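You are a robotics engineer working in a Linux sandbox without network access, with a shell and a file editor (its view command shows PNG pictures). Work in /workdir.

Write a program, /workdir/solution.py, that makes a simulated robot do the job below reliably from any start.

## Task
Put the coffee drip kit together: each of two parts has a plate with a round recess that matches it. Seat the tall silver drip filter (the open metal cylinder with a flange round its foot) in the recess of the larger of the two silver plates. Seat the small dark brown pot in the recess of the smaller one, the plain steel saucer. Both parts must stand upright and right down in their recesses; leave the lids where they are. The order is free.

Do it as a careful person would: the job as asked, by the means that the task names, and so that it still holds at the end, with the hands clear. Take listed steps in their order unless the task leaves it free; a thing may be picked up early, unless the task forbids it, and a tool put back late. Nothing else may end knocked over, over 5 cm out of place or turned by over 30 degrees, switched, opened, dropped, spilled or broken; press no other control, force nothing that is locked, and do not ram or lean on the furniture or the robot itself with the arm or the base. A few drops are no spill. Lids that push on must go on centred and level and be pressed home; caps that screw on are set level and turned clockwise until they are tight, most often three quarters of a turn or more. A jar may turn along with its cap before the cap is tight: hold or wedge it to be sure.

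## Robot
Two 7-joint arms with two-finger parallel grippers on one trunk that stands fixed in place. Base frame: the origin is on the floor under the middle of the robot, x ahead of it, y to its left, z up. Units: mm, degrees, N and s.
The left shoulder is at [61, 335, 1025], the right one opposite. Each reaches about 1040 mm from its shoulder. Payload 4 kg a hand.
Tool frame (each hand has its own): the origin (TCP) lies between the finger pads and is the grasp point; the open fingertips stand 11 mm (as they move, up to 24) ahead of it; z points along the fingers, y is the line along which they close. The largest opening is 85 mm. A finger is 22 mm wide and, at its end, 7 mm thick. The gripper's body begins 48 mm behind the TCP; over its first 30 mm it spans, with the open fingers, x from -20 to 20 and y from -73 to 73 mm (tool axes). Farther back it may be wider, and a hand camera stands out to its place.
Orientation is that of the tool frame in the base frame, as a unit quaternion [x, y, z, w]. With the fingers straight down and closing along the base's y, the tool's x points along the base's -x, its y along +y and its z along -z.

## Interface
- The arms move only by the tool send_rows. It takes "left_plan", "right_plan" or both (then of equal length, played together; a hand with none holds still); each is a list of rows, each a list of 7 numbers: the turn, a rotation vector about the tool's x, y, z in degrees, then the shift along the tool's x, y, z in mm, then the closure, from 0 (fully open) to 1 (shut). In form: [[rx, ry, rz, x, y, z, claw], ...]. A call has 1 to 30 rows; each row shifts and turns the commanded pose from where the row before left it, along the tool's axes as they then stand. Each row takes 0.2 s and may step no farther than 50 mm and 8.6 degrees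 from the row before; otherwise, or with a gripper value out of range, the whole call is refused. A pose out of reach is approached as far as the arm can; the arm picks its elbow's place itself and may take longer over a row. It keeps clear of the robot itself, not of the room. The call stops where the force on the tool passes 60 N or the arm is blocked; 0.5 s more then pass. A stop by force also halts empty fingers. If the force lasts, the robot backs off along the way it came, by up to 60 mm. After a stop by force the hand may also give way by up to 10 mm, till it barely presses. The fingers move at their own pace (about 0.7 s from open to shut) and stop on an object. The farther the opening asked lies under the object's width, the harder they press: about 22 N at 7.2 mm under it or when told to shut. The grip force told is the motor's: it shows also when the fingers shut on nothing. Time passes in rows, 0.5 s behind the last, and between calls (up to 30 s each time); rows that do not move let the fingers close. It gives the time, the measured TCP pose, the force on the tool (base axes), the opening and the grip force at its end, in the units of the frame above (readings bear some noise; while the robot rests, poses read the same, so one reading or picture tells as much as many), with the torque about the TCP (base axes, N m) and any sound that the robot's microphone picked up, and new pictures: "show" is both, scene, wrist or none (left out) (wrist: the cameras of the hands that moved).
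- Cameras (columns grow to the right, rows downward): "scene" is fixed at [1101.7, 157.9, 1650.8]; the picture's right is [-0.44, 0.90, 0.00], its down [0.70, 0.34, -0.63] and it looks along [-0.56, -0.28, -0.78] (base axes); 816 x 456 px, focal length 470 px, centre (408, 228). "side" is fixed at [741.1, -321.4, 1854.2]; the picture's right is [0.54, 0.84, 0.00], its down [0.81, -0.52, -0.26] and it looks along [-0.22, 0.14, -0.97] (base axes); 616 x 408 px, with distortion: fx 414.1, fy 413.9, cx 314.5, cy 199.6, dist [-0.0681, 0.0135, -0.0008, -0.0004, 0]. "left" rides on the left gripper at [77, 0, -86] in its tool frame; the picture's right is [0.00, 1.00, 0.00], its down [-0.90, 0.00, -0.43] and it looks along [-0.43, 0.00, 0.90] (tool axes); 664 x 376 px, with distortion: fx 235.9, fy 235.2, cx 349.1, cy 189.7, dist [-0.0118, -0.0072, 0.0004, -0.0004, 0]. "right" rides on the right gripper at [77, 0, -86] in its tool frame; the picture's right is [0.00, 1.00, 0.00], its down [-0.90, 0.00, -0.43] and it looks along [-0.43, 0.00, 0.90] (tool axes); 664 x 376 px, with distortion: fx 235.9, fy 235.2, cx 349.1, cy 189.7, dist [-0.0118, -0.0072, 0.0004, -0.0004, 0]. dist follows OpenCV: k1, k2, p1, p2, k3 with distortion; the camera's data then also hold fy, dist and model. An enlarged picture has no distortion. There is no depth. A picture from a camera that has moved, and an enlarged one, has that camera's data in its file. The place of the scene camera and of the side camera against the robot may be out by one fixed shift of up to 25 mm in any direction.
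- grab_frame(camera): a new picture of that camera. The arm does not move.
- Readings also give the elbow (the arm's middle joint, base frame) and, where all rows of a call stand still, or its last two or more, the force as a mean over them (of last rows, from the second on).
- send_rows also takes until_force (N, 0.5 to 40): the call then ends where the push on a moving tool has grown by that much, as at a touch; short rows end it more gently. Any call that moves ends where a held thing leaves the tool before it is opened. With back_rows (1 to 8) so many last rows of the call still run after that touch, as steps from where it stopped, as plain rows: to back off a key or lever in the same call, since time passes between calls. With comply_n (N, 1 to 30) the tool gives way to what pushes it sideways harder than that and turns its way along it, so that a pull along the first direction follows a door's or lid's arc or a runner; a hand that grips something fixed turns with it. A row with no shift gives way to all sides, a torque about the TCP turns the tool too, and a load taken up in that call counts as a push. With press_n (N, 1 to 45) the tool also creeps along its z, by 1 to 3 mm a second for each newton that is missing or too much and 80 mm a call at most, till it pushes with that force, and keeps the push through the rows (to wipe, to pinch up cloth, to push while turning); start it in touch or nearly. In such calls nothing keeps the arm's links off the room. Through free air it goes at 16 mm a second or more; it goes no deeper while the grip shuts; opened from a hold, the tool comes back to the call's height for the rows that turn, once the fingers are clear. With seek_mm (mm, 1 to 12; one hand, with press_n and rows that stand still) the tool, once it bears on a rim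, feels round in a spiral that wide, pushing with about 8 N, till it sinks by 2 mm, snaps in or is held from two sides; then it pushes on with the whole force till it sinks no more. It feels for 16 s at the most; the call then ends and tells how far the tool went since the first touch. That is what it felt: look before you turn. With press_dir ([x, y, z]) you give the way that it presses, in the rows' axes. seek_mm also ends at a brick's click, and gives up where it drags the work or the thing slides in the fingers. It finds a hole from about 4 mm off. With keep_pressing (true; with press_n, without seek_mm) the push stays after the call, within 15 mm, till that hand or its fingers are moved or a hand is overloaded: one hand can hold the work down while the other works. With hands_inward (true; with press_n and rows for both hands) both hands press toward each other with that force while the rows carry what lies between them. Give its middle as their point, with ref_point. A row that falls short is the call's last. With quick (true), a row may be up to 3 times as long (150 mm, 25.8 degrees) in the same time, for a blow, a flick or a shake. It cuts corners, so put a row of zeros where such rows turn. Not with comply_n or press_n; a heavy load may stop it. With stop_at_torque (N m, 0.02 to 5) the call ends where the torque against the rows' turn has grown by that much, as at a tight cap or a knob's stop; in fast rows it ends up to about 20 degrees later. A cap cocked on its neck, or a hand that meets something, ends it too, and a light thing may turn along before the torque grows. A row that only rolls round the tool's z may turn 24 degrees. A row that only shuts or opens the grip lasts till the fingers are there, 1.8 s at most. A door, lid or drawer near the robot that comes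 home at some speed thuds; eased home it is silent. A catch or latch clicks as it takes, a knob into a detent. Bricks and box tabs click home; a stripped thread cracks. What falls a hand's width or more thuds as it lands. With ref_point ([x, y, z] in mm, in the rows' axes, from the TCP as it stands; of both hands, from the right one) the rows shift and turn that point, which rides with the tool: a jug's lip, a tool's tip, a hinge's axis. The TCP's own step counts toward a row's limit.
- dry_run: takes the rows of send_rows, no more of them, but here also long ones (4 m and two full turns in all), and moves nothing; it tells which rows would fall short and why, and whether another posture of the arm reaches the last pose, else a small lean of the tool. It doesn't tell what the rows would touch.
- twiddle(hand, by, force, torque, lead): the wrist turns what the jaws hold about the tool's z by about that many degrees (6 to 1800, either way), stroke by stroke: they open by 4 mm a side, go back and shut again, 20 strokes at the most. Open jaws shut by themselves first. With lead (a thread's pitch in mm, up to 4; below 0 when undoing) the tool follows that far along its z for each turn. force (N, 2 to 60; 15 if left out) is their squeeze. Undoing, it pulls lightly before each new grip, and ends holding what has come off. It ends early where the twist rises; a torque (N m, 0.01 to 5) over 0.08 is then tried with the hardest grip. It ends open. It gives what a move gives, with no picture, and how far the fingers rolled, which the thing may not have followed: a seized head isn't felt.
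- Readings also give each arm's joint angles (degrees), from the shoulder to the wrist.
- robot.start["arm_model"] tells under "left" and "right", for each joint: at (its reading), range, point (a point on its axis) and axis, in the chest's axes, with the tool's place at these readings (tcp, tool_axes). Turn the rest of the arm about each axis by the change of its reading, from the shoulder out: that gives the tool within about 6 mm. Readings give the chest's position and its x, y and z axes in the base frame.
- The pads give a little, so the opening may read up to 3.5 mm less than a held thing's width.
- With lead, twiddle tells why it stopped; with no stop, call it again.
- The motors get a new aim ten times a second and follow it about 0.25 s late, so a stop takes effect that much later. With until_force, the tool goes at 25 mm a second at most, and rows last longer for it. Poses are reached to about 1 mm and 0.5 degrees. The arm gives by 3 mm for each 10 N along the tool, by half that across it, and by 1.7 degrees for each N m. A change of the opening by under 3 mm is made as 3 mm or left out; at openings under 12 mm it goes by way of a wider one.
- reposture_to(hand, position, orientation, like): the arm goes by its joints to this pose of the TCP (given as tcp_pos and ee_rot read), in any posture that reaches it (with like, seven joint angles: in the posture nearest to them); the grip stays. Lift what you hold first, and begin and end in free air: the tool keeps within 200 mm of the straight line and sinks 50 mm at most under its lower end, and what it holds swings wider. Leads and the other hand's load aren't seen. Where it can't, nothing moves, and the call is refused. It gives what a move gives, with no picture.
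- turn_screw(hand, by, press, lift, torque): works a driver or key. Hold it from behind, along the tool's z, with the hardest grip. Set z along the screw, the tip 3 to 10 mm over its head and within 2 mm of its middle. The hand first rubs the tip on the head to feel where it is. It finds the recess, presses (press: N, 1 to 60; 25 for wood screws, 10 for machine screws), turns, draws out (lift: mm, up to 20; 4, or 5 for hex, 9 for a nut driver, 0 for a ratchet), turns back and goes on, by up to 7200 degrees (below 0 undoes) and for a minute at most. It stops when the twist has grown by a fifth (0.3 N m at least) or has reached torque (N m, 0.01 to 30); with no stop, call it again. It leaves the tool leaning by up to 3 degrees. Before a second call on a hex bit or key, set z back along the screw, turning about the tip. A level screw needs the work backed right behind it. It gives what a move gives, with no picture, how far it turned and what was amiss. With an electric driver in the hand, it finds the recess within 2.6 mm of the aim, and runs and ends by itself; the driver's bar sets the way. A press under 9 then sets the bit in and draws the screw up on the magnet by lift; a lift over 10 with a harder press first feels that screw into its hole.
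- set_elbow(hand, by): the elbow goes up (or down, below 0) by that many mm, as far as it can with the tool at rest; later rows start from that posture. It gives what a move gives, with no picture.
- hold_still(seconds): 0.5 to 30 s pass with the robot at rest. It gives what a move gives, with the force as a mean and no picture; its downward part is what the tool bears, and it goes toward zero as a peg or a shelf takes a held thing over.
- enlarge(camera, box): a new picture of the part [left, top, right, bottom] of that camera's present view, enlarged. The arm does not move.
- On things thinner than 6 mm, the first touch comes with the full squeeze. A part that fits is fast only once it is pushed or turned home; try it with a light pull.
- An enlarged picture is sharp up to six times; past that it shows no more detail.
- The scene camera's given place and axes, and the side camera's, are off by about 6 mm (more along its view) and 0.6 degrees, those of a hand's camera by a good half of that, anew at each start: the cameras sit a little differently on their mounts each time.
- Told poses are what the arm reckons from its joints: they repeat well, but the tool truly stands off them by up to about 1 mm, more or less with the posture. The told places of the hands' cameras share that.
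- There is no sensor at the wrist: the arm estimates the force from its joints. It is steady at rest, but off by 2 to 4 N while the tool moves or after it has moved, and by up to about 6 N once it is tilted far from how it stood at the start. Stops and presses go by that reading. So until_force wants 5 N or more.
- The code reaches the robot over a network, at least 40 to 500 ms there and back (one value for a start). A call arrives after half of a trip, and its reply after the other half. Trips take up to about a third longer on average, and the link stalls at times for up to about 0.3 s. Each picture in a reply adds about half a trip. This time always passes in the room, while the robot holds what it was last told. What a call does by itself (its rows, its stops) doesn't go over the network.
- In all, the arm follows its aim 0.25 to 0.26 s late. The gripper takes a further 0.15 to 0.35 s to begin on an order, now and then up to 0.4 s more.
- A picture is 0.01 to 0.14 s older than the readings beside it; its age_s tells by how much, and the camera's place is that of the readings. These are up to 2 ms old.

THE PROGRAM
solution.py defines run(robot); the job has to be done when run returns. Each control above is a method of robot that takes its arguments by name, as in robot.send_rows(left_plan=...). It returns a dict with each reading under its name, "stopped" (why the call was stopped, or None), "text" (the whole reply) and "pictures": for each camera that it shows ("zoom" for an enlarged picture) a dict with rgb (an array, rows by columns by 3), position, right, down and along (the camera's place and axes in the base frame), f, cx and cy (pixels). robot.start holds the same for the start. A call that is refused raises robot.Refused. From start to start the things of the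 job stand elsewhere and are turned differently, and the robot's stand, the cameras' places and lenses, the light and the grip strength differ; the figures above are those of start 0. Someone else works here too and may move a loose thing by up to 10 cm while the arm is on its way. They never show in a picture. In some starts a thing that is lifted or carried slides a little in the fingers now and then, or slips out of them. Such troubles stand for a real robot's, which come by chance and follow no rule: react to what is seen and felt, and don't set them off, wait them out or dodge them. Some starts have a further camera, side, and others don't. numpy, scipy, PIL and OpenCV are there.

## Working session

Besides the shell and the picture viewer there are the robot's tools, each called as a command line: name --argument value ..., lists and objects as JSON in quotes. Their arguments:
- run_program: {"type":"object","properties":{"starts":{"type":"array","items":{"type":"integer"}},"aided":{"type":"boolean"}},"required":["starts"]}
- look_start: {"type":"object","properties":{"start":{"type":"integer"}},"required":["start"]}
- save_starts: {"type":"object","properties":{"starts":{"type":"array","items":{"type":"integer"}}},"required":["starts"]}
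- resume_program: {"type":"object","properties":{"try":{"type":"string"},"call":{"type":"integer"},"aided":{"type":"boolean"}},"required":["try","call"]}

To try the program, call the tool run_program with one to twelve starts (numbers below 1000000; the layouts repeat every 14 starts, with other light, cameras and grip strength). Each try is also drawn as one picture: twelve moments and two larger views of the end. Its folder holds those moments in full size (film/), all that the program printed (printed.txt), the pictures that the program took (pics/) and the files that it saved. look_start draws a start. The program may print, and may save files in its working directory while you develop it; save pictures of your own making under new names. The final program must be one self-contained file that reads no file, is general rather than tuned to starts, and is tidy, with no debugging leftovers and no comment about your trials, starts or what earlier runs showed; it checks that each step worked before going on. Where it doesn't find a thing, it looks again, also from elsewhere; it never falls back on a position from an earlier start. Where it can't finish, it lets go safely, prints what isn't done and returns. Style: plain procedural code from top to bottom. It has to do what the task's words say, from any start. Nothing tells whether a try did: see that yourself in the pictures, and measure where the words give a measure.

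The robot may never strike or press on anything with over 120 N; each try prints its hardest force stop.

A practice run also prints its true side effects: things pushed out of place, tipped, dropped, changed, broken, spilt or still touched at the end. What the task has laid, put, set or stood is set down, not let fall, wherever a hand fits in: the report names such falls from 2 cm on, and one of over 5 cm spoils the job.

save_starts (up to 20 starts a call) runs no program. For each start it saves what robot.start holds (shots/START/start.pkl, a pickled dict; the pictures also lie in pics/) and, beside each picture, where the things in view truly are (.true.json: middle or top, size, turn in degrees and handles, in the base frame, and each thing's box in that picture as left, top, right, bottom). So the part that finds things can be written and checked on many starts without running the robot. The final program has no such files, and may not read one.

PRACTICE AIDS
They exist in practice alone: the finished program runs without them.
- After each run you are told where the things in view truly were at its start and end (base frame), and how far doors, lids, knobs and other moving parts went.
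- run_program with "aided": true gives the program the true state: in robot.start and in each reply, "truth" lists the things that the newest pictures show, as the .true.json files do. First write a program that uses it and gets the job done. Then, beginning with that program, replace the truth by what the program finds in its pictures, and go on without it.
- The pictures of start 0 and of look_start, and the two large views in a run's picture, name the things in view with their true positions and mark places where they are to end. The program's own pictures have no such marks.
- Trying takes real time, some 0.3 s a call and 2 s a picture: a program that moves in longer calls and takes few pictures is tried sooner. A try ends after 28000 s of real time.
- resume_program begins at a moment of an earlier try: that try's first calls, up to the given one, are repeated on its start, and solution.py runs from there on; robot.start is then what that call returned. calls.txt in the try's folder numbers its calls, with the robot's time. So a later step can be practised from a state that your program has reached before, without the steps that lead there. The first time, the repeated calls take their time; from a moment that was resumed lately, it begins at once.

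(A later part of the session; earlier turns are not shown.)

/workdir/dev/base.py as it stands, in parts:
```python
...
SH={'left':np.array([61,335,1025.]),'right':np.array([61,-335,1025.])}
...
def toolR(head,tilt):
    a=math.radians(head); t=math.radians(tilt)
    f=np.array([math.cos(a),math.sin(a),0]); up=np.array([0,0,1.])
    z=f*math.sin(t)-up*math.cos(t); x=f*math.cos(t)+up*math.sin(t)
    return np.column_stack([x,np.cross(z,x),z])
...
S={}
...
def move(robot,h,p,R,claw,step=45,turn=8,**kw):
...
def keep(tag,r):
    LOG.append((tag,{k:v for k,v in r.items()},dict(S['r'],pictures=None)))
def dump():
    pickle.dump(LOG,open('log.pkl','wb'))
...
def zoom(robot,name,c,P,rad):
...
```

View /workdir/pics/a.png

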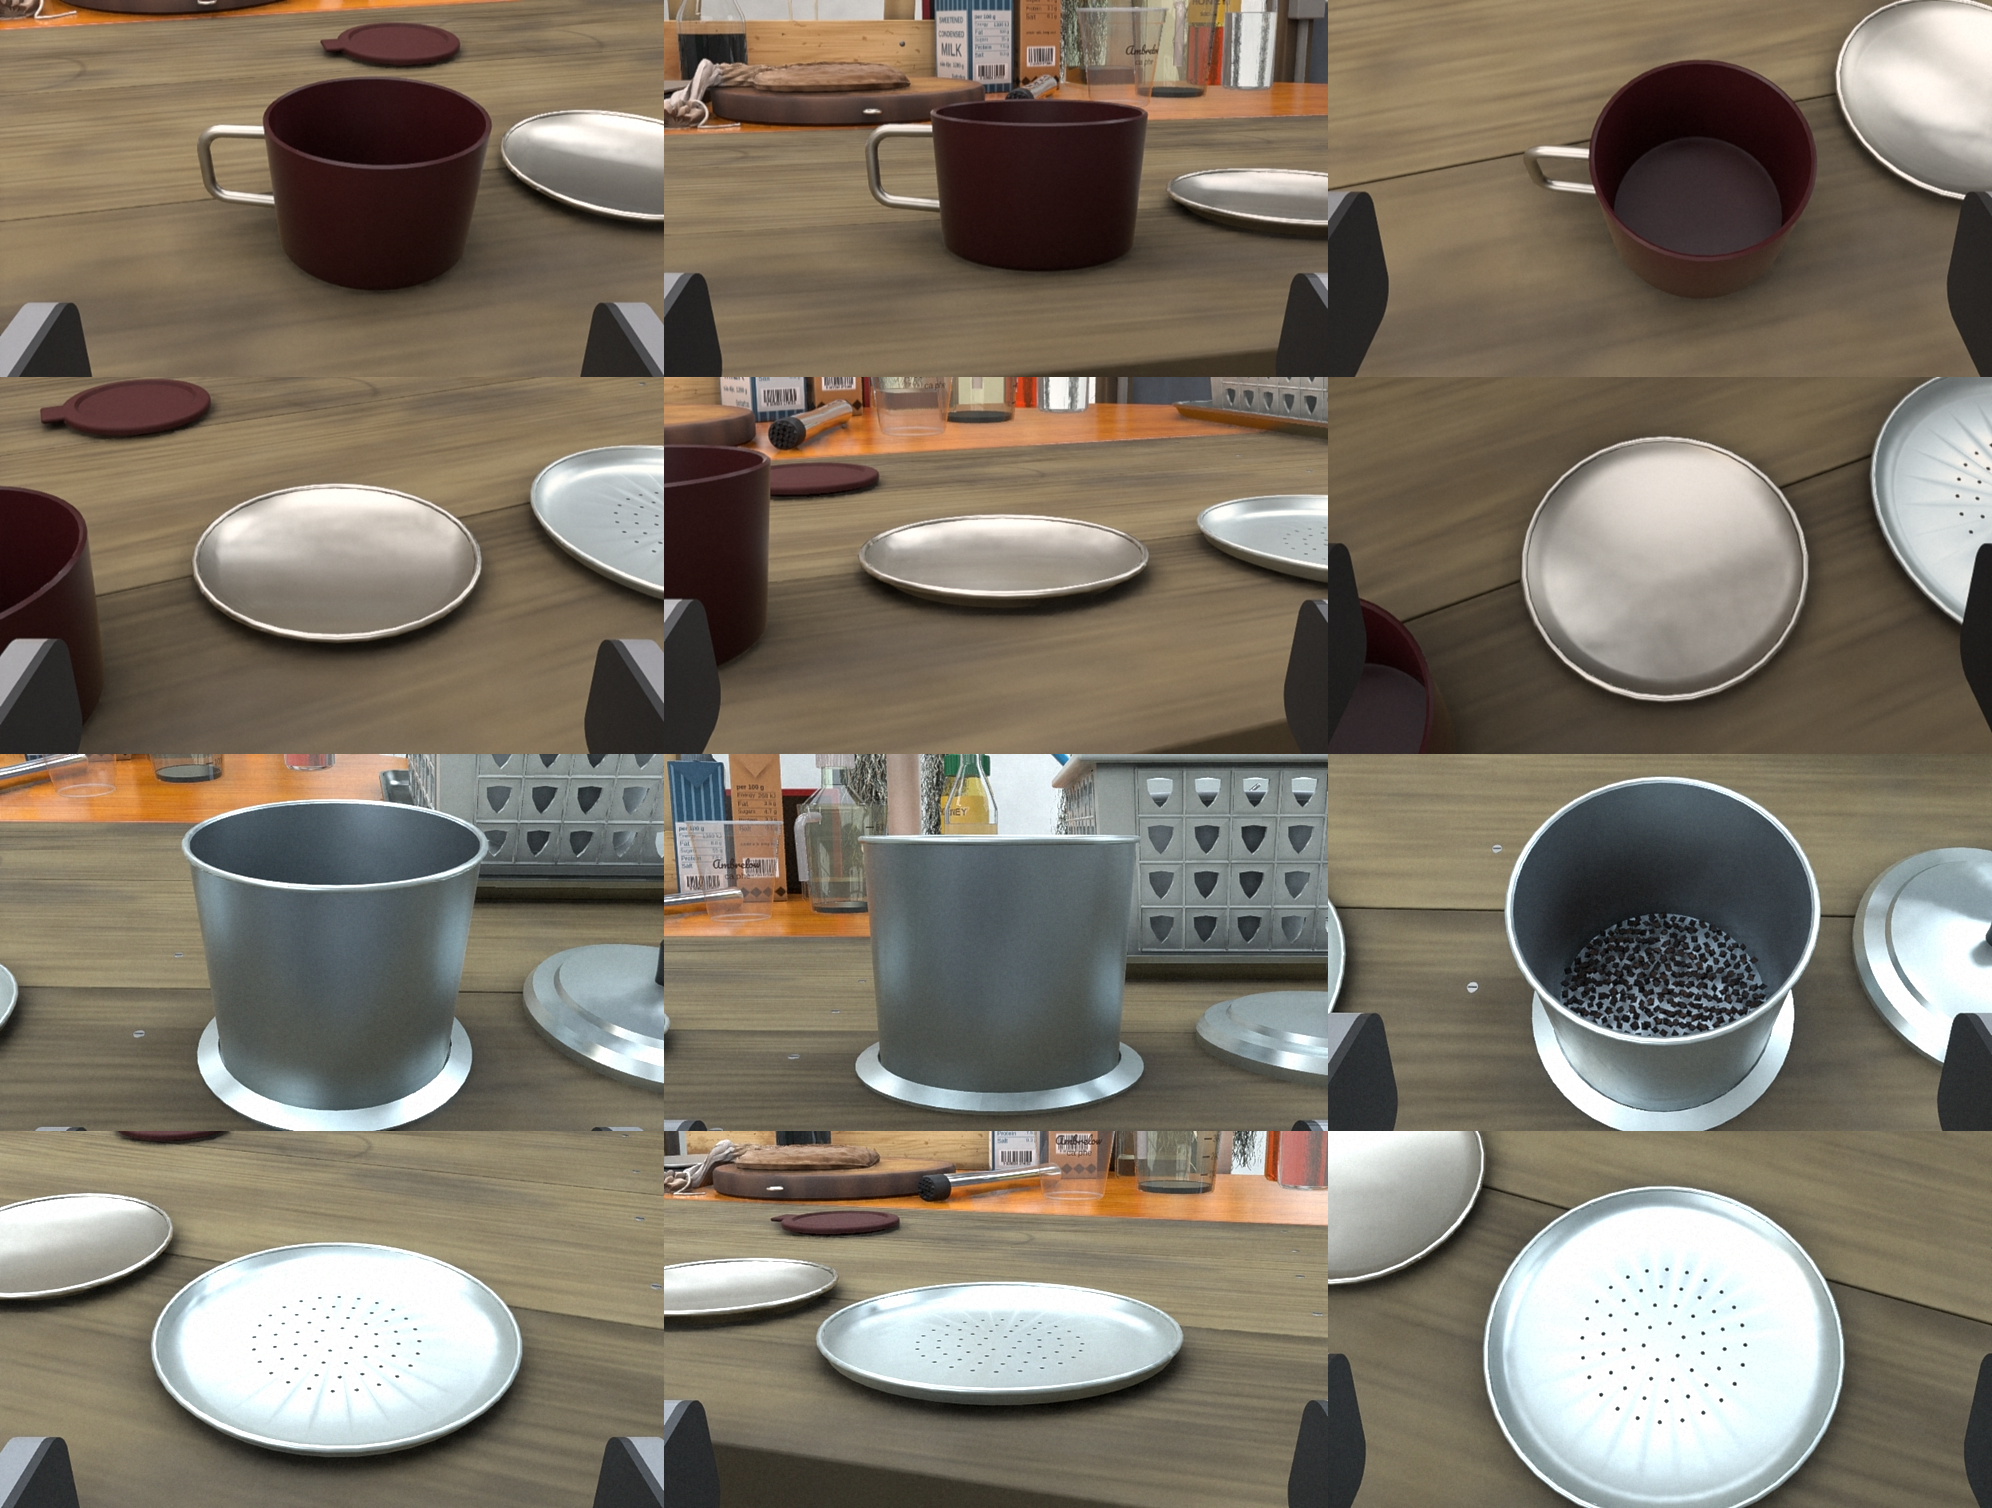

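```bash
cd /workdir; cat > dev/ex3.py <<'EOF'
def truth(r,n):
    for t in r.get('truth',[]):
        if t['name']==n: return t
def run(robot):
    S['r']=robot.start
    T={t['name']:t for t in robot.start['truth']}
    up=np.array([0,0,1.])
    for h,n,pl,Rr,H,taper in (('left','small brown pot','tin saucer',38.7,52,4.5),('right','coffee drip filter','phin plate',47.5,88,3.7)):
        c=np.array(T[n]['centre']); c[2]=760+H; g=np.array(T[pl]['top'])
        dm=max(np.hypot(*(c-SH[h])[:2]),np.hypot(*(g-SH[h])[:2]))
        tilt=float(np.clip(math.degrees(math.asin(min(1,(dm-665)/310))),30,55))
        d=c-SH[h]; head=math.degrees(math.atan2(d[1],d[0]))
        side=-1 if h=='left' else 1   # +1: pinch right wall
        if h=='left':
            ha=math.radians(T[n]['yaw']+180-head)
            side=1 if math.sin(ha)>0 else -1
        def grasp(c,head):
            f=toolR(head,90)[:,2]; right=np.cross(f,up); t=math.radians(tilt)
            R=Rot.from_rotvec(f*math.radians(taper)*side).as_matrix()@toolR(head,tilt)
            return c+side*right*(Rr-2.3)-4*f-up*11*(math.cos(t)-math.sin(t)),R
        p,R=grasp(c,head)
        print(n,'tilt',tilt,'side',side,'z axis',R[:,2])
        S['r']=robot.reposture_to(hand=h,position=[float(v) for v in p+[0,0,120]],orientation=[float(v) for v in Rot.from_matrix(R).as_quat()],like=[10,30,0,90,0,20,0])
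        r=move(robot,h,p+[0,0,45],R,0.55,show='wrist'); keep('pre',r)
        r=move(robot,h,p,R,0.55,until_force=10,show='wrist'); keep('at',r)
        S['r']=r=robot.send_rows(**{h+'_plan':[[0,0,0,0,0,0,1.0]]*3},show='both'); keep('shut',r)
        print('shut',r[h+'_grip_width'],r[h+'_grasp_force'],r[h+'_contact_force'],truth(r,n))
        r=move(robot,h,p+[0,0,20],R,1,step=10,show='both'); keep('lift',r)
        print('lift',truth(r,n))
        keep('z',zoom(robot,h,r['pictures'][h],c+[0,0,20],65))
        keep('sz',zoom(robot,'scene',r['pictures']['scene'],c+[0,0,0],100))
        t=truth(r,n)
        d=g-SH[h]; head2=math.degrees(math.atan2(d[1],d[0]))
        p2,R2=grasp(g+[0,0,H],head2)
        r=move(robot,h,p2+[0,0,16],R2,1,step=20,show='both'); keep('over',r)
        print('over',truth(r,n),g)
        keep('z',zoom(robot,h,r['pictures'][h],g+[0,0,H+16],65))
        r=move(robot,h,p2+[0,0,-8],R2,1,step=2,until_force=6,show='both'); keep('down',r)
        print('down',truth(r,n))
        S['r']=r=robot.send_rows(**{h+'_plan':[[0,0,0,0,0,0,.6]]*3},show='both'); keep('open',r)
        print('open',r[h+'_grip_width'],truth(r,n))
        r=move(robot,h,p2+[0,0,50],R2,.6,step=15)
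        r=move(robot,h,g+[-30,0,H+130],toolR(head2,tilt),0,show='both'); keep('after',r)
        keep('z',zoom(robot,h,r['pictures'][h],g+[0,0,H/2],90))
        print('after',truth(r,n),truth(r,pl))
        move(robot,h,SH[h]+[550,0,50],toolR(0,20),0)
    dump()
EOF
cat dev/base.py dev/ex3.py > solution.py
cat > dev/sheet.py <<'EOF'
import pickle,cv2,numpy as np,sys
L=pickle.load(open(sys.argv[1]+'/log.pkl','rb'))
ims=[]
for t,r,s in L:
    for c,p in r['pictures'].items():
        if c in('zoom','left','right'):
            if c!='zoom' and ims and last==(t,id(r)): continue
            if c!='zoom' and 'scene' in r['pictures'] and c!=('left' if L.index((t,r,s))<len(L)//2 else 'right'): continue
            last=(t,id(r))
            im=cv2.resize(p['rgb'][...,::-1],(498,283)); cv2.putText(im,t,(5,20),0,.7,(0,255,255),2); ims.append(im)
while len(ims)%4: ims.append(ims[0]*0)
cv2.imwrite('/workdir/pics/a.png',np.vstack([np.hstack(ims[i:i+4]) for i in range(0,len(ims),4)]))
EOF
sed -i 's/L.index((t,r,s))/k/; s/^for t,r,s in L:/for k,(t,r,s) in enumerate(L):/' dev/sheet.py
```

```text
(no output)
```

run_program --starts '[3]' --aided true

```text
start 3: the program ran to its end; ended at 70 s after 30 calls; force stops 0; side effects: none; picture: runs/004_start3/film.png
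truly, at the start (base frame, mm): coffee drip filter middle [891.0, -191.0, 804.0], turned 6.0 degrees; phin plate top [885.0, -12.0, 764.0], turned 28.0 degrees; small brown pot middle [824.0, 338.0, 786.0], turned 177.0 degrees; tin saucer top [750.0, 149.0, 764.0], turned 89.0 degrees; steel saucer middle [750.0, 149.0, 765.0], turned 89.0 degrees
truly, at the end (base frame, mm): coffee drip filter middle [892.0, -9.0, 811.0], turned 7.0 degrees; phin plate top [885.0, -12.0, 764.0], turned 28.0 degrees; small brown pot middle [763.0, 149.0, 790.0], turned -177.0 degrees; tin saucer top [750.0, 149.0, 764.0], turned 89.0 degrees; filter lid middle [808.0, -376.0, 778.0], turned -87.0 degrees; steel saucer middle [750.0, 149.0, 765.0], turned 89.0 degrees; tall glass middle [751.0, -629.0, 835.0], turned -87.0 degrees
ide 1 z axis [ 0.69160545  0.16612367 -0.70291168]
right move [ 894.8 -236.2  893.1] err [-0.2 -0.6  0.4] [-0.07  0.34 -0.08] None F [2.3, 0.2, -0.9] w 38.0 q [3.1, 55.5, -1.3, 63.8, -21.5, 16.7, 23.1] t 44.8
right move [ 894.8 -236.2  848.1] err [ 0.2 -0.4 -1. ] [ 0.23 -0.25  0.21] None F [1.3, 0.2, -0.8] w 38.0 q [1.8, 59.4, -4.0, 64.3, -21.5, 12.7, 24.8] t 47.7
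shut 7.6 29.3 [0.2, -0.2, -0.1] {'name': 'coffee drip filter', 'centre': [891.0, -189.0, 806.0], 'size': [111.0, 111.0, 88.0], 'yaw': 5.0, 'tilt': 2, 'foot_top_z': [760.0, 852.0]}
right move [ 894.8 -236.2  868.1] err [0.5 0.5 0.2] [0.21 0.11 0.18] None F [0.9, -0.3, -4.2] w 6.5 q [2.3, 57.7, -3.1, 64.1, -21.3, 14.4, 24.0] t 51.7
lift {'name': 'coffee drip filter', 'centre': [901.0, -185.0, 824.0], 'size': [111.0, 111.0, 88.0], 'yaw': -1.0, 'tilt': 8, 'foot_top_z': [770.0, 878.0]}
right move [897.8 -55.5 868.1] err [-0.4 -1.  -0.5] [-0.26 -0.01  0.16] None F [1.4, -1.2, -1.4] w 6.5 q [16.0, 63.3, 0.8, 50.9, -18.9, 21.8, 18.3] t 56.2
over {'name': 'coffee drip filter', 'centre': [893.0, -6.0, 823.0], 'size': [111.0, 111.0, 88.0], 'yaw': 10.0, 'tilt': 8, 'foot_top_z': [770.0, 877.0]} [885. -12. 764.]
right move [897.8 -55.5 844.1] err [ 0.6 -1.4 14.8] [-0.2   0.02  0.3 ] stopped in row 9 (right hand): the force on the tool changed by as much as was asked; the commanded pose now lies on the row's line, as far along as the tool got F [1.1, -1.6, 0.4] w 6.5 q [15.8, 64.1, 0.4, 50.8, -18.8, 21.2, 18.6] t 59.8
down {'name': 'coffee drip filter', 'centre': [893.0, -6.0, 815.0], 'size': [111.0, 111.0, 88.0], 'yaw': 10.0, 'tilt': 8, 'foot_top_z': [761.0, 869.0]}
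open 34.0 {'name': 'coffee drip filter', 'centre': [892.0, -9.0, 811.0], 'size': [111.0, 111.0, 88.0], 'yaw': 7.0, 'tilt': 3, 'foot_top_z': [763.0, 858.0]}
right move [897.8 -55.5 902.1] err [-0.6  0.2 -0.2] [ 0.24 -0.11 -0.12] None F [1.6, -0.4, -2.4] w 34.0 q [16.2, 61.1, 1.4, 49.1, -18.2, 26.1, 17.2] t 64.2
right move [855. -12. 982.] err [-0.1  0.4 -0.1] [ 0.02  0.01 -0.18] None F [1.6, -0.2, -2.4] w 85.1 q [26.0, 52.3, 10.4, 53.1, -14.2, 30.2, 7.9] t 66.2
after {'name': 'coffee drip filter', 'centre': [892.0, -9.0, 811.0], 'size': [111.0, 111.0, 88.0], 'yaw': 7.0, 'tilt': 3, 'foot_top_z': [763.0, 858.0]} {'name': 'phin plate', 'top': [885.0, -12.0, 764.0], 'size': [96.0, 96.0], 'yaw': 28.0}
right move [ 611. -335. 1075.] err [-1.7  0.9  0. ] [ 0.13  0.39 -0.09] None F [-0.9, 0.6, -0.9] w 85.1 q [14.0, 18.7, 21.0, 83.0, -9.7, 59.4, 8.4] t 70.2
```

```bash
cd /workdir; head -22 runs/004_start3/printed.txt | cut -c1-260; python3 dev/sheet.py runs/004_start3
```

```text
small brown pot tilt 30.0 side -1 z axis [ 0.50026329 -0.06598114 -0.86335574]
left move [819.9 374.4 853. ] err [0.2 0.1 0.8] [-0.21  0.03  0.07] None F [1.4, -0.7, 2.8] w 38.0 q [-2.0, 53.1, 9.0, 67.1, -26.1, 32.8, 22.9] t 9.3
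left move [819.9 374.4 808. ] err [ 0.4 -0.2 -0.6] [ 0.13  0.05 -0.31] None F [1.4, -1.7, 3.5] w 38.0 q [-2.8, 56.7, 7.0, 68.7, -27.0, 27.4, 24.4] t 12.2
shut 7.2 28.4 [1.7, -1.5, 4.0] {'name': 'small brown pot', 'centre': [838.0, 342.0, 787.0], 'size': [110.0, 80.0, 52.0], 'yaw': -162.0, 'tilt': 1, 'foot_top_z': [759.0, 814.0]}
left move [819.9 374.4 828. ] err [-0.4 -0.3  0.1] [-0.1   0.03  0.1 ] None F [-0.9, -0.7, -1.8] w 7.2 q [-2.6, 54.9, 7.6, 68.2, -26.3, 29.7, 23.9] t 16.4
lift {'name': 'small brown pot', 'centre': [837.0, 341.0, 807.0], 'size': [110.0, 80.0, 52.0], 'yaw': -162.0, 'tilt': 1, 'foot_top_z': [779.0, 834.0]}
left move [755.6 185.2 828. ] err [ 0.9  0.4 -0.1] [0.07 0.06 0.05] None F [-0.6, 0.0, -0.5] w 7.6 q [9.6, 49.3, 2.0, 81.1, -23.7, 21.7, 25.1] t 20.9
over {'name': 'small brown pot', 'centre': [765.0, 150.0, 807.0], 'size': [110.0, 80.0, 52.0], 'yaw': -177.0, 'tilt': 1, 'foot_top_z': [779.0, 834.0]} [750. 149. 764.]
left move [755.6 185.2 804. ] err [ 0.2 -0.2  8.2] [-0.09 -0.04  0.12] stopped in row 11 (left hand): the force on the tool changed by as much as was asked; the commanded pose now lies on the row's line, as far along as the tool got F [-0.7, 0.8, 2.2] w 7.2 q 
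down {'name': 'small brown pot', 'centre': [764.0, 149.0, 791.0], 'size': [110.0, 80.0, 52.0], 'yaw': -177.0, 'tilt': 1, 'foot_top_z': [763.0, 818.0]}
open 34.4 {'name': 'small brown pot', 'centre': [763.0, 149.0, 790.0], 'size': [110.0, 80.0, 52.0], 'yaw': -177.0, 'tilt': 0, 'foot_top_z': [764.0, 816.0]}
left move [755.6 185.2 862. ] err [-0.2  0.8  0.6] [-0.09 -0.04  0.12] None F [-0.7, -1.1, 0.7] w 34.4 q [10.3, 46.2, 3.4, 80.0, -22.5, 25.9, 23.2] t 29.6
left move [720. 149. 946.] err [ 0.7 -0.5 -0.4] [ 0.15 -0.19 -0.2 ] None F [1.0, -1.5, 0.7] w 85.1 q [23.6, 37.2, 14.2, 81.2, -15.9, 33.3, 11.3] t 31.6
after {'name': 'small brown pot', 'centre': [763.0, 149.0, 790.0], 'size': [110.0, 80.0, 52.0], 'yaw': -177.0, 'tilt': 0, 'foot_top_z': [764.0, 816.0]} {'name': 'tin saucer', 'top': [750.0, 149.0, 764.0], 'size': [75.0, 75.0], 'yaw': 89.0}
left move [ 611.  335. 1075.] err [ 0.2 -0.3 -0.8] [-0.07  0.15 -0.25] None F [-0.2, -0.8, 1.0] w 85.1 q [14.5, 19.1, 22.1, 82.6, -10.4, 59.7, 8.7] t 35.5
coffee drip filter tilt 45.22053341919629 side 1 z axis [ 0.69160545  0.16612367 -0.70291168]
right move [ 894.8 -236.2  893.1] err [-0.2 -0.6  0.4] [-0.07  0.34 -0.08] None F [2.3, 0.2, -0.9] w 38.0 q [3.1, 55.5, -1.3, 63.8, -21.5, 16.7, 23.1] t 44.8
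right move [ 894.8 -236.2  848.1] err [ 0.2 -0.4 -1. ] [ 0.23 -0.25  0.21] None F [1.3, 0.2, -0.8] w 38.0 q [1.8, 59.4, -4.0, 64.3, -21.5, 12.7, 24.8] t 47.7
shut 7.6 29.3 [0.2, -0.2, -0.1] {'name': 'coffee drip filter', 'centre': [891.0, -189.0, 806.0], 'size': [111.0, 111.0, 88.0], 'yaw': 5.0, 'tilt': 2, 'foot_top_z': [760.0, 852.0]}
right move [ 894.8 -236.2  868.1] err [0.5 0.5 0.2] [0.21 0.11 0.18] None F [0.9, -0.3, -4.2] w 6.5 q [2.3, 57.7, -3.1, 64.1, -21.3, 14.4, 24.0] t 51.7
lift {'name': 'coffee drip filter', 'centre': [901.0, -185.0, 824.0], 'size': [111.0, 111.0, 88.0], 'yaw': -1.0, 'tilt': 8, 'foot_top_z': [770.0, 878.0]}
right move [897.8 -55.5 868.1] err [-0.4 -1.  -0.5] [-0.26 -0.01  0.16] None F [1.4, -1.2, -1.4] w 6.5 q [16.0, 63.3, 0.8, 50.9, -18.9, 21.8, 18.3] t 56.2
```

View /workdir/pics/a.png

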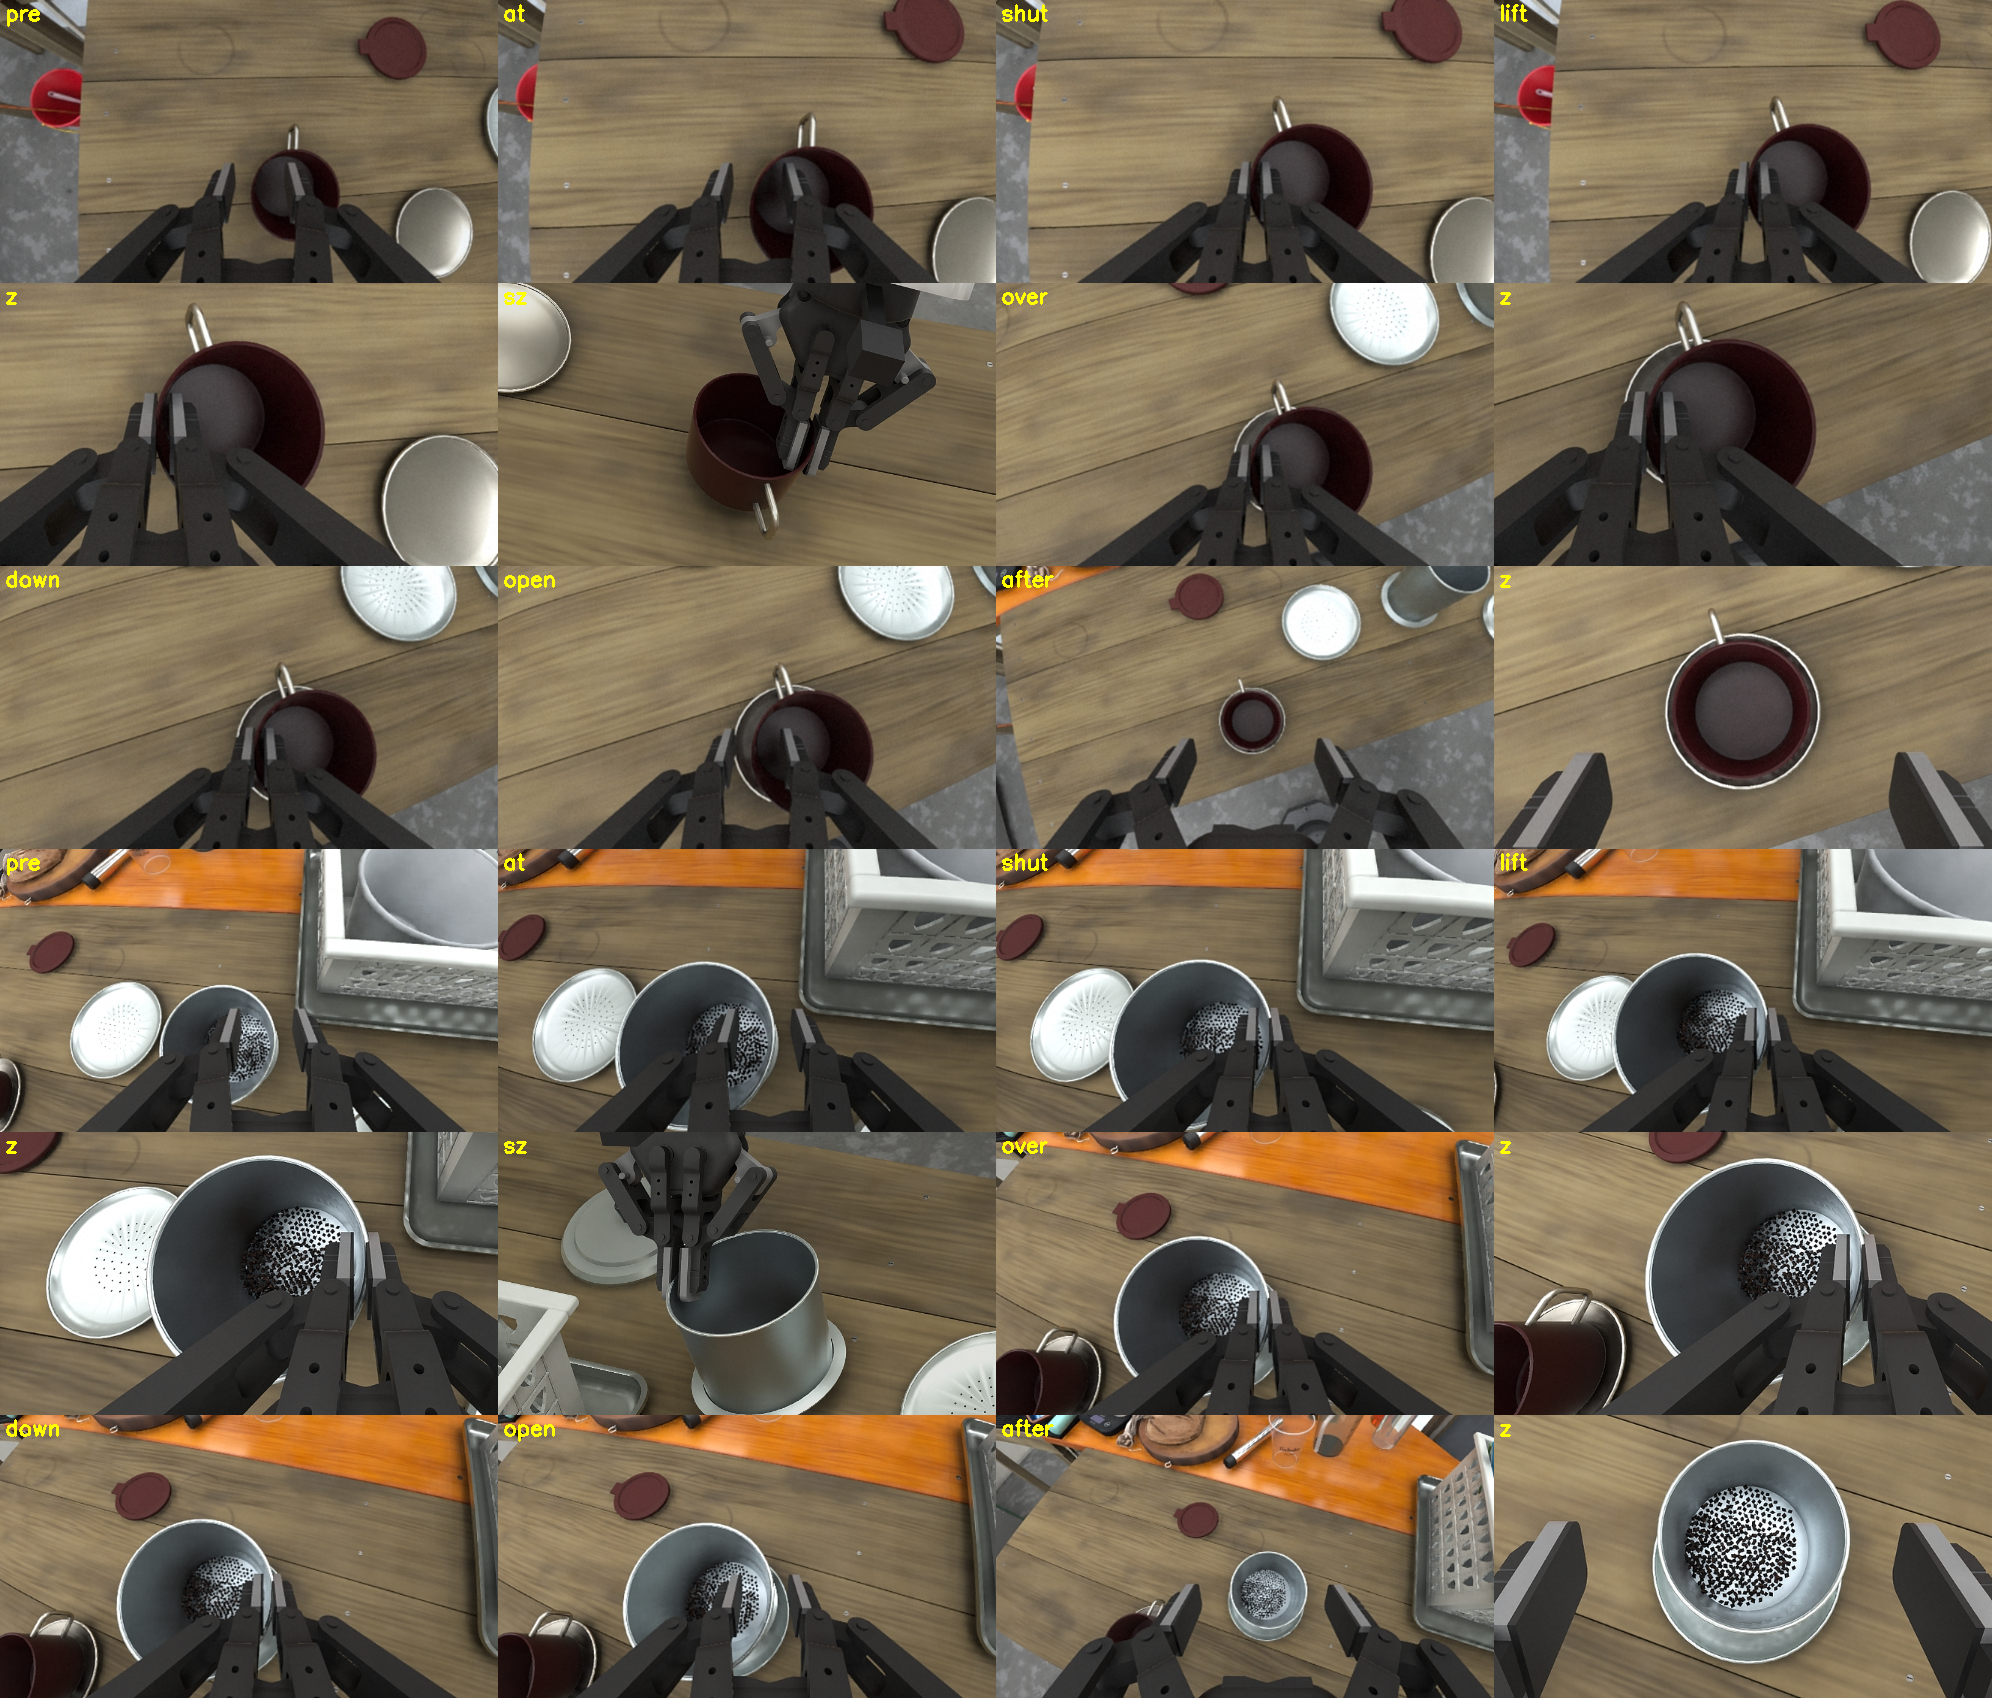

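```bash
cd /workdir; cat > dev/ex4.py <<'EOF'
def truth(r,n):
    for t in r.get('truth',[]):
        if t['name']==n: return t
def qmove(*a,**k):
    import io,contextlib
    with contextlib.redirect_stdout(io.StringIO()): return move(*a,**k)
def run(robot):
    S['r']=robot.start
    T={t['name']:t for t in robot.start['truth']}
    up=np.array([0,0,1.])
    h,n,Rr,H='right','coffee drip filter',47.5,88
    t0=T[n]; first=True
    for tilt,deep,taper,side in ((15,0,3.7,1),(25,0,3.7,1),(35,0,3.7,1),(35,5,3.7,1),(35,-5,3.7,1),(45,0,3.7,1),(45,5,3.7,1),(45,10,3.7,1),(45,-5,3.7,1),(45,0,0,1),(45,0,7,1),(55,0,3.7,1),(55,6,3.7,1)):
        c=np.array(t0['centre']); c[2]=760+H
        d=c-SH[h]; head=math.degrees(math.atan2(d[1],d[0]))
        f=toolR(head,90)[:,2]; right=np.cross(f,up); t=math.radians(tilt)
        R=Rot.from_rotvec(f*math.radians(taper)*side).as_matrix()@toolR(head,tilt)
        back=min(11+deep/math.cos(t),13.5)
        mid=(24*math.sin(t)+11*math.cos(t)-back*math.sin(t)-11*math.cos(t))/2
        p=c+side*right*(Rr-2.3)-mid*f-up*(deep+11*(math.cos(t)-math.sin(t)))
        if first:
            S['r']=robot.reposture_to(hand=h,position=[float(v) for v in p+[0,0,120]],orientation=[float(v) for v in Rot.from_matrix(R).as_quat()],like=[10,30,0,90,0,20,0]); first=False
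        r=qmove(robot,h,p+[0,0,45],R,0.65)
        r=qmove(robot,h,p,R,0.65,step=15)
        S['r']=r=robot.send_rows(**{h+'_plan':[[0,0,0,0,0,0,1.0]]*3},show='wrist')
        def rep(tag,r,dz):
            t=truth(r,n); e=np.array(t['centre'])-np.array(t0['centre'])-[0,0,dz]
            print('   ',tag,'fwd %.1f right %.1f up %.1f'%(e@f,e@right,e[2]),'yaw',t['yaw']-t0['yaw'],'tilt',t['tilt'],t['foot_top_z'],'w',r[h+'_grip_width'],r[h+'_grasp_force'],r[h+'_contact_force'])
        print('tilt',tilt,'deep',deep,'taper',taper,r[h+'_joint angles'])
        rep('shut',r,0)
        r=qmove(robot,h,p+[0,0,20],R,1,step=7,show='wrist'); rep('lift',r,20); keep('%d %d %.0f'%(tilt,deep,taper),r)
        r=qmove(robot,h,p+[0,60,20],R,1,step=20)
        robot.hold_still(seconds=5)
        r=qmove(robot,h,p+[0,0,20],R,1,step=20,show='wrist'); rep('back',r,20)
        r=qmove(robot,h,p+[0,0,-4],R,1,step=3,until_force=6)
        S['r']=r=robot.send_rows(**{h+'_plan':[[0,0,0,0,0,0,.65]]*3})
        r=qmove(robot,h,p+[0,0,50],R,.65,step=25,show='wrist'); rep('down',r,0)
        t0=truth(r,n)
    dump()
EOF
cat dev/base.py dev/ex4.py > solution.py
```

```text
(no output)
```

run_program --starts '[0]' --aided true

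```text
start 0: the program ran to its end; ended at 263 s after 131 calls; force stops 0; side effects: none; picture: runs/005_start0/film.png
truly, at the start (base frame, mm): coffee drip filter middle [777.0, -292.0, 804.0], turned 169.0 degrees; phin plate top [769.0, -84.0, 764.0], turned 2.0 degrees; small brown pot middle [765.0, 208.0, 786.0], turned -105.0 degrees; tin saucer top [796.0, 68.0, 764.0], turned -90.0 degrees
truly, at the end (base frame, mm): coffee drip filter middle [809.0, -199.0, 804.0], turned 137.0 degrees; phin plate top [756.0, -38.0, 764.0], turned 9.0 degrees; small brown pot middle [765.0, 208.0, 786.0], turned -105.0 degrees; tin saucer top [797.0, 74.0, 764.0], turned -93.0 degrees; filter lid middle [808.0, -435.0, 778.0], turned -88.0 degrees; filter plate middle [756.0, -38.0, 765.0], turned 9.0 degrees; grey plastic tub middle [1076.0, -447.0, 821.0], turned -88.0 degrees; steel saucer middle [797.0, 74.0, 765.0], turned -93.0 degrees; long steel spoon middle [1181.0, -430.0, 828.0], turned -88.0 degrees; dish rack middle [1120.0, -510.0, 832.0], turned -88.0 degrees; blue-handled spoon middle [1200.0, -392.0, 848.0], turned 92.0 degrees; brown pot lid middle [997.0, 128.0, 764.0], turned -88.0 degrees; steel drain tray middle [1122.0, -524.0, 768.0], turned -88.0 degrees
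t fwd -5.0 right -0.4 up -1.0 yaw 6.0 tilt 1 [778.0, 869.0] w 9.5 21.8 [-1.5, 4.0, -0.6]
    back fwd -5.0 right -0.4 up -1.0 yaw 6.0 tilt 1 [777.0, 868.0] w 9.5 21.9 [-1.9, 1.2, 1.4]
    down fwd -4.0 right -0.3 up 0.0 yaw 6.0 tilt 0 [760.0, 848.0] w 30.0 0.0 [-0.7, 3.5, 0.6]
tilt 45 deep -5 taper 3.7 [-11.2, 47.9, -13.9, 93.2, 0.4, -4.4, 9.2]
    shut fwd 0.3 right -4.0 up 1.0 yaw -1.0 tilt 1 [760.0, 851.0] w 6.5 21.3 [-1.2, 4.2, 3.7]
    lift fwd 2.3 right -3.8 up 1.0 yaw -1.0 tilt 2 [779.0, 872.0] w 6.5 20.9 [-1.0, 2.7, 1.1]
    back fwd 15.2 right -60.9 up -20.0 yaw -4.0 tilt 0 [760.0, 848.0] w 0.0 18.0 [-0.4, 2.9, 2.4]
    down fwd 15.2 right -60.9 up 0.0 yaw -4.0 tilt 0 [760.0, 848.0] w 30.0 0.1 [0.2, 3.1, 1.9]
tilt 45 deep 0 taper 0 [-0.4, 49.2, -7.0, 89.4, 0.2, -3.1, 7.2]
    shut fwd 0.3 right -2.0 up 0.0 yaw -1.0 tilt 0 [760.0, 848.0] w 7.2 21.9 [-2.6, 2.4, 3.9]
    lift fwd 1.2 right -0.8 up 0.0 yaw -1.0 tilt 2 [778.0, 870.0] w 7.2 21.8 [-1.8, 3.4, 0.5]
    back fwd 1.2 right -0.8 up 0.0 yaw -1.0 tilt 2 [777.0, 870.0] w 7.2 21.6 [-0.8, 1.8, 2.0]
    down fwd 1.3 right -1.8 up 0.0 yaw 0.0 tilt 0 [760.0, 848.0] w 29.3 0.0 [-0.9, 3.7, 1.7]
tilt 45 deep 0 taper 7 [-9.6, 51.2, -18.3, 88.2, 1.0, -1.7, 9.2]
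    shut fwd 0.8 right -4.9 up 5.0 yaw -2.0 tilt 5 [758.0, 860.0] w 6.8 22.0 [-0.3, 2.2, 3.2]
    lift fwd 0.2 right -7.1 up 2.0 yaw -2.0 tilt 5 [775.0, 877.0] w 6.8 22.0 [-0.5, 1.7, 1.7]
    back fwd 1.0 right -5.9 up 3.0 yaw -2.0 tilt 5 [776.0, 877.0] w 6.8 21.2 [-0.8, 3.4, 0.0]
    down fwd 1.7 right -3.8 up 0.0 yaw -4.0 tilt 0 [760.0, 848.0] w 30.0 0.2 [-1.4, 2.6, 0.1]
tilt 55 deep 0 taper 3.7 [-7.1, 52.1, -15.7, 96.7, 2.0, -21.9, 9.5]
    shut fwd -0.5 right -3.1 up 1.0 yaw 1.0 tilt 1 [760.0, 850.0] w 7.6 22.0 [-0.4, 2.2, 3.6]
    lift fwd 5.6 right -3.1 up -17.0 yaw -9.0 tilt 2 [761.0, 854.0] w 3.0 17.6 [-1.8, 3.5, 1.2]
    back fwd 5.3 right -1.1 up -17.0 yaw -8.0 tilt 3 [760.0, 855.0] w 3.0 16.9 [-1.2, 2.6, 2.3]
    down fwd 6.8 right -3.9 up 0.0 yaw -9.0 tilt 0 [760.0, 848.0] w 30.0 0.1 [-2.0, 3.3, 1.9]
tilt 55 deep 6 taper 3.7 [-6.4, 53.0, -15.2, 94.5, 2.4, -20.2, 8.8]
    shut fwd -1.0 right -0.2 up 1.0 yaw 2.0 tilt 1 [760.0, 850.0] w 8.4 21.9 [-1.4, 3.7, 3.3]
    lift fwd 3.5 right -2.4 up -4.0 yaw 1.0 tilt 4 [772.0, 869.0] w 6.8 22.0 [-1.6, 2.8, 1.6]
    back fwd 4.5 right -2.2 up -3.0 yaw 1.0 tilt 5 [772.0, 869.0] w 6.8 21.6 [-1.6, 3.7, 1.5]
    down fwd 4.3 right -1.3 up 0.0 yaw -1.0 tilt 0 [760.0, 848.0] w 30.0 0.0 [-0.3, 2.7, 0.7]
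```

```bash
cd /workdir; head -42 runs/005_start0/printed.txt | cut -c1-260; python3 dev/sheet.py runs/005_start0
```

```text
tilt 15 deep 0 taper 3.7 [-5.0, 56.4, -5.5, 56.1, -0.1, 52.8, 5.6]
    shut fwd 2.1 right -1.9 up 1.0 yaw -2.0 tilt 1 [760.0, 851.0] w 6.1 21.1 [-0.1, 3.0, 1.8]
    lift fwd 0.2 right -4.0 up 1.0 yaw -2.0 tilt 2 [779.0, 871.0] w 6.1 20.7 [-2.1, 2.4, 0.6]
    back fwd 0.2 right -4.0 up 0.0 yaw -1.0 tilt 2 [778.0, 871.0] w 6.1 21.2 [-0.6, 3.1, -0.1]
    down fwd 1.2 right -2.9 up 0.0 yaw -1.0 tilt 0 [760.0, 848.0] w 30.0 0.0 [0.5, 1.6, 1.7]
tilt 25 deep 0 taper 3.7 [-6.3, 50.8, -6.7, 72.2, -1.2, 32.6, 7.0]
    shut fwd 0.2 right -3.0 up 1.0 yaw 0.0 tilt 1 [760.0, 851.0] w 6.5 21.0 [-0.1, 3.1, 2.0]
    lift fwd 0.3 right -4.0 up 2.0 yaw 0.0 tilt 2 [779.0, 872.0] w 6.5 21.9 [-1.1, 2.8, 0.0]
    back fwd 0.3 right -4.0 up 3.0 yaw 0.0 tilt 2 [780.0, 873.0] w 6.5 21.5 [-1.6, 3.5, 0.2]
    down fwd -0.9 right -2.1 up 0.0 yaw 0.0 tilt 0 [760.0, 848.0] w 30.0 0.1 [-1.5, 0.0, 1.9]
tilt 35 deep 0 taper 3.7 [-8.8, 47.9, -9.6, 84.7, -2.6, 13.8, 9.5]
    shut fwd -0.8 right -3.1 up 2.0 yaw 1.0 tilt 2 [760.0, 851.0] w 6.8 21.9 [-1.5, 1.0, 3.0]
    lift fwd 0.3 right -4.0 up 1.0 yaw 1.0 tilt 2 [779.0, 871.0] w 6.8 22.3 [-0.4, 3.8, 1.0]
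    back fwd 0.3 right -5.0 up 2.0 yaw 1.0 tilt 2 [780.0, 872.0] w 6.8 21.7 [1.5, 2.1, 0.8]
    down fwd 5.2 right -2.7 up 0.0 yaw -2.0 tilt 0 [760.0, 848.0] w 30.0 0.2 [-1.5, 3.4, 0.1]
tilt 35 deep 5 taper 3.7 [-8.4, 49.0, -9.5, 83.4, -2.4, 13.7, 9.4]
    shut fwd 2.1 right -1.9 up 1.0 yaw -2.0 tilt 1 [760.0, 851.0] w 7.2 21.8 [-0.7, 2.6, 3.0]
    lift fwd 0.1 right -2.0 up 1.0 yaw -2.0 tilt 1 [780.0, 871.0] w 7.2 21.7 [0.0, 2.4, 0.7]
    back fwd 3.2 right -2.8 up 0.0 yaw -4.0 tilt 4 [774.0, 873.0] w 6.8 21.7 [-2.2, 3.8, 0.7]
    down fwd 2.1 right -0.9 up 0.0 yaw -5.0 tilt 0 [760.0, 848.0] w 30.0 0.1 [0.1, 1.8, 0.2]
tilt 35 deep -5 taper 3.7 [-8.1, 47.9, -9.2, 83.7, -2.4, 14.1, 8.9]
    shut fwd 0.1 right -2.0 up 1.0 yaw 0.0 tilt 1 [760.0, 851.0] w 6.1 20.7 [-0.2, 3.0, 2.1]
    lift fwd 0.2 right -3.0 up 3.0 yaw 0.0 tilt 2 [781.0, 873.0] w 6.1 20.5 [-1.2, 2.4, 0.9]
    back fwd 1.4 right -4.9 up -20.0 yaw -4.0 tilt 0 [760.0, 848.0] w 2.7 17.0 [-1.8, 3.5, 2.7]
    down fwd 1.4 right -4.9 up 0.0 yaw -4.0 tilt 0 [760.0, 848.0] w 30.0 0.1 [-1.4, 0.8, 1.4]
tilt 45 deep 0 taper 3.7 [-11.2, 48.4, -13.5, 93.1, -1.5, -4.9, 11.1]
    shut fwd 0.2 right -2.0 up 1.0 yaw 1.0 tilt 1 [760.0, 851.0] w 7.2 22.0 [-0.2, 2.3, 3.2]
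    lift fwd 0.2 right -3.0 up 2.0 yaw 1.0 tilt 2 [780.0, 872.0] w 7.2 21.8 [0.8, 3.9, 0.7]
    back fwd 3.4 right -4.7 up 0.0 yaw -2.0 tilt 4 [775.0, 873.0] w 6.8 21.5 [-0.3, 2.5, 0.3]
    down fwd 4.2 right -2.7 up 0.0 yaw -4.0 tilt 0 [760.0, 848.0] w 30.0 0.1 [-1.2, 2.4, 3.5]
tilt 45 deep 5 taper 3.7 [-10.8, 49.3, -13.5, 92.2, -1.0, -4.9, 10.4]
    shut fwd 0.2 right -2.0 up 1.0 yaw 0.0 tilt 1 [760.0, 851.0] w 8.0 22.0 [-1.8, 3.5, 2.3]
    lift fwd 0.2 right -2.0 up 1.0 yaw 0.0 tilt 2 [778.0, 871.0] w 8.0 21.6 [-1.2, 3.5, 0.7]
    back fwd 2.2 right -2.8 up 0.0 yaw -1.0 tilt 3 [776.0, 873.0] w 7.6 22.0 [-1.2, 3.6, 2.4]
    down fwd 2.1 right -0.8 up 0.0 yaw -4.0 tilt 0 [760.0, 848.0] w 30.0 0.1 [0.1, 1.4, 2.7]
tilt 45 deep 10 taper 3.7 [-10.3, 49.9, -13.1, 91.9, -0.7, -5.3, 9.7]
    shut fwd -4.9 right -1.4 up 1.0 yaw 6.0 tilt 1 [760.0, 850.0] w 9.5 21.7 [0.4, 4.2, 4.5]
    lift fwd -5.0 right -0.4 up -1.0 yaw 6.0 tilt 1 [778.0, 869.0] w 9.5 21.8 [-1.5, 4.0, -0.6]
    back fwd -5.0 right -0.4 up -1.0 yaw 6.0 tilt 1 [777.0, 868.0] w 9.5 21.9 [-1.9, 1.2, 1.4]
    down fwd -4.0 right -0.3 up 0.0 yaw 6.0 tilt 0 [760.0, 848.0] w 30.0 0.0 [-0.7, 3.5, 0.6]
tilt 45 deep -5 taper 3.7 [-11.2, 47.9, -13.9, 93.2, 0.4, -4.4, 9.2]
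    shut fwd 0.3 right -4.0 up 1.0 yaw -1.0 tilt 1 [760.0, 851.0] w 6.5 21.3 [-1.2, 4.2, 3.7]
```

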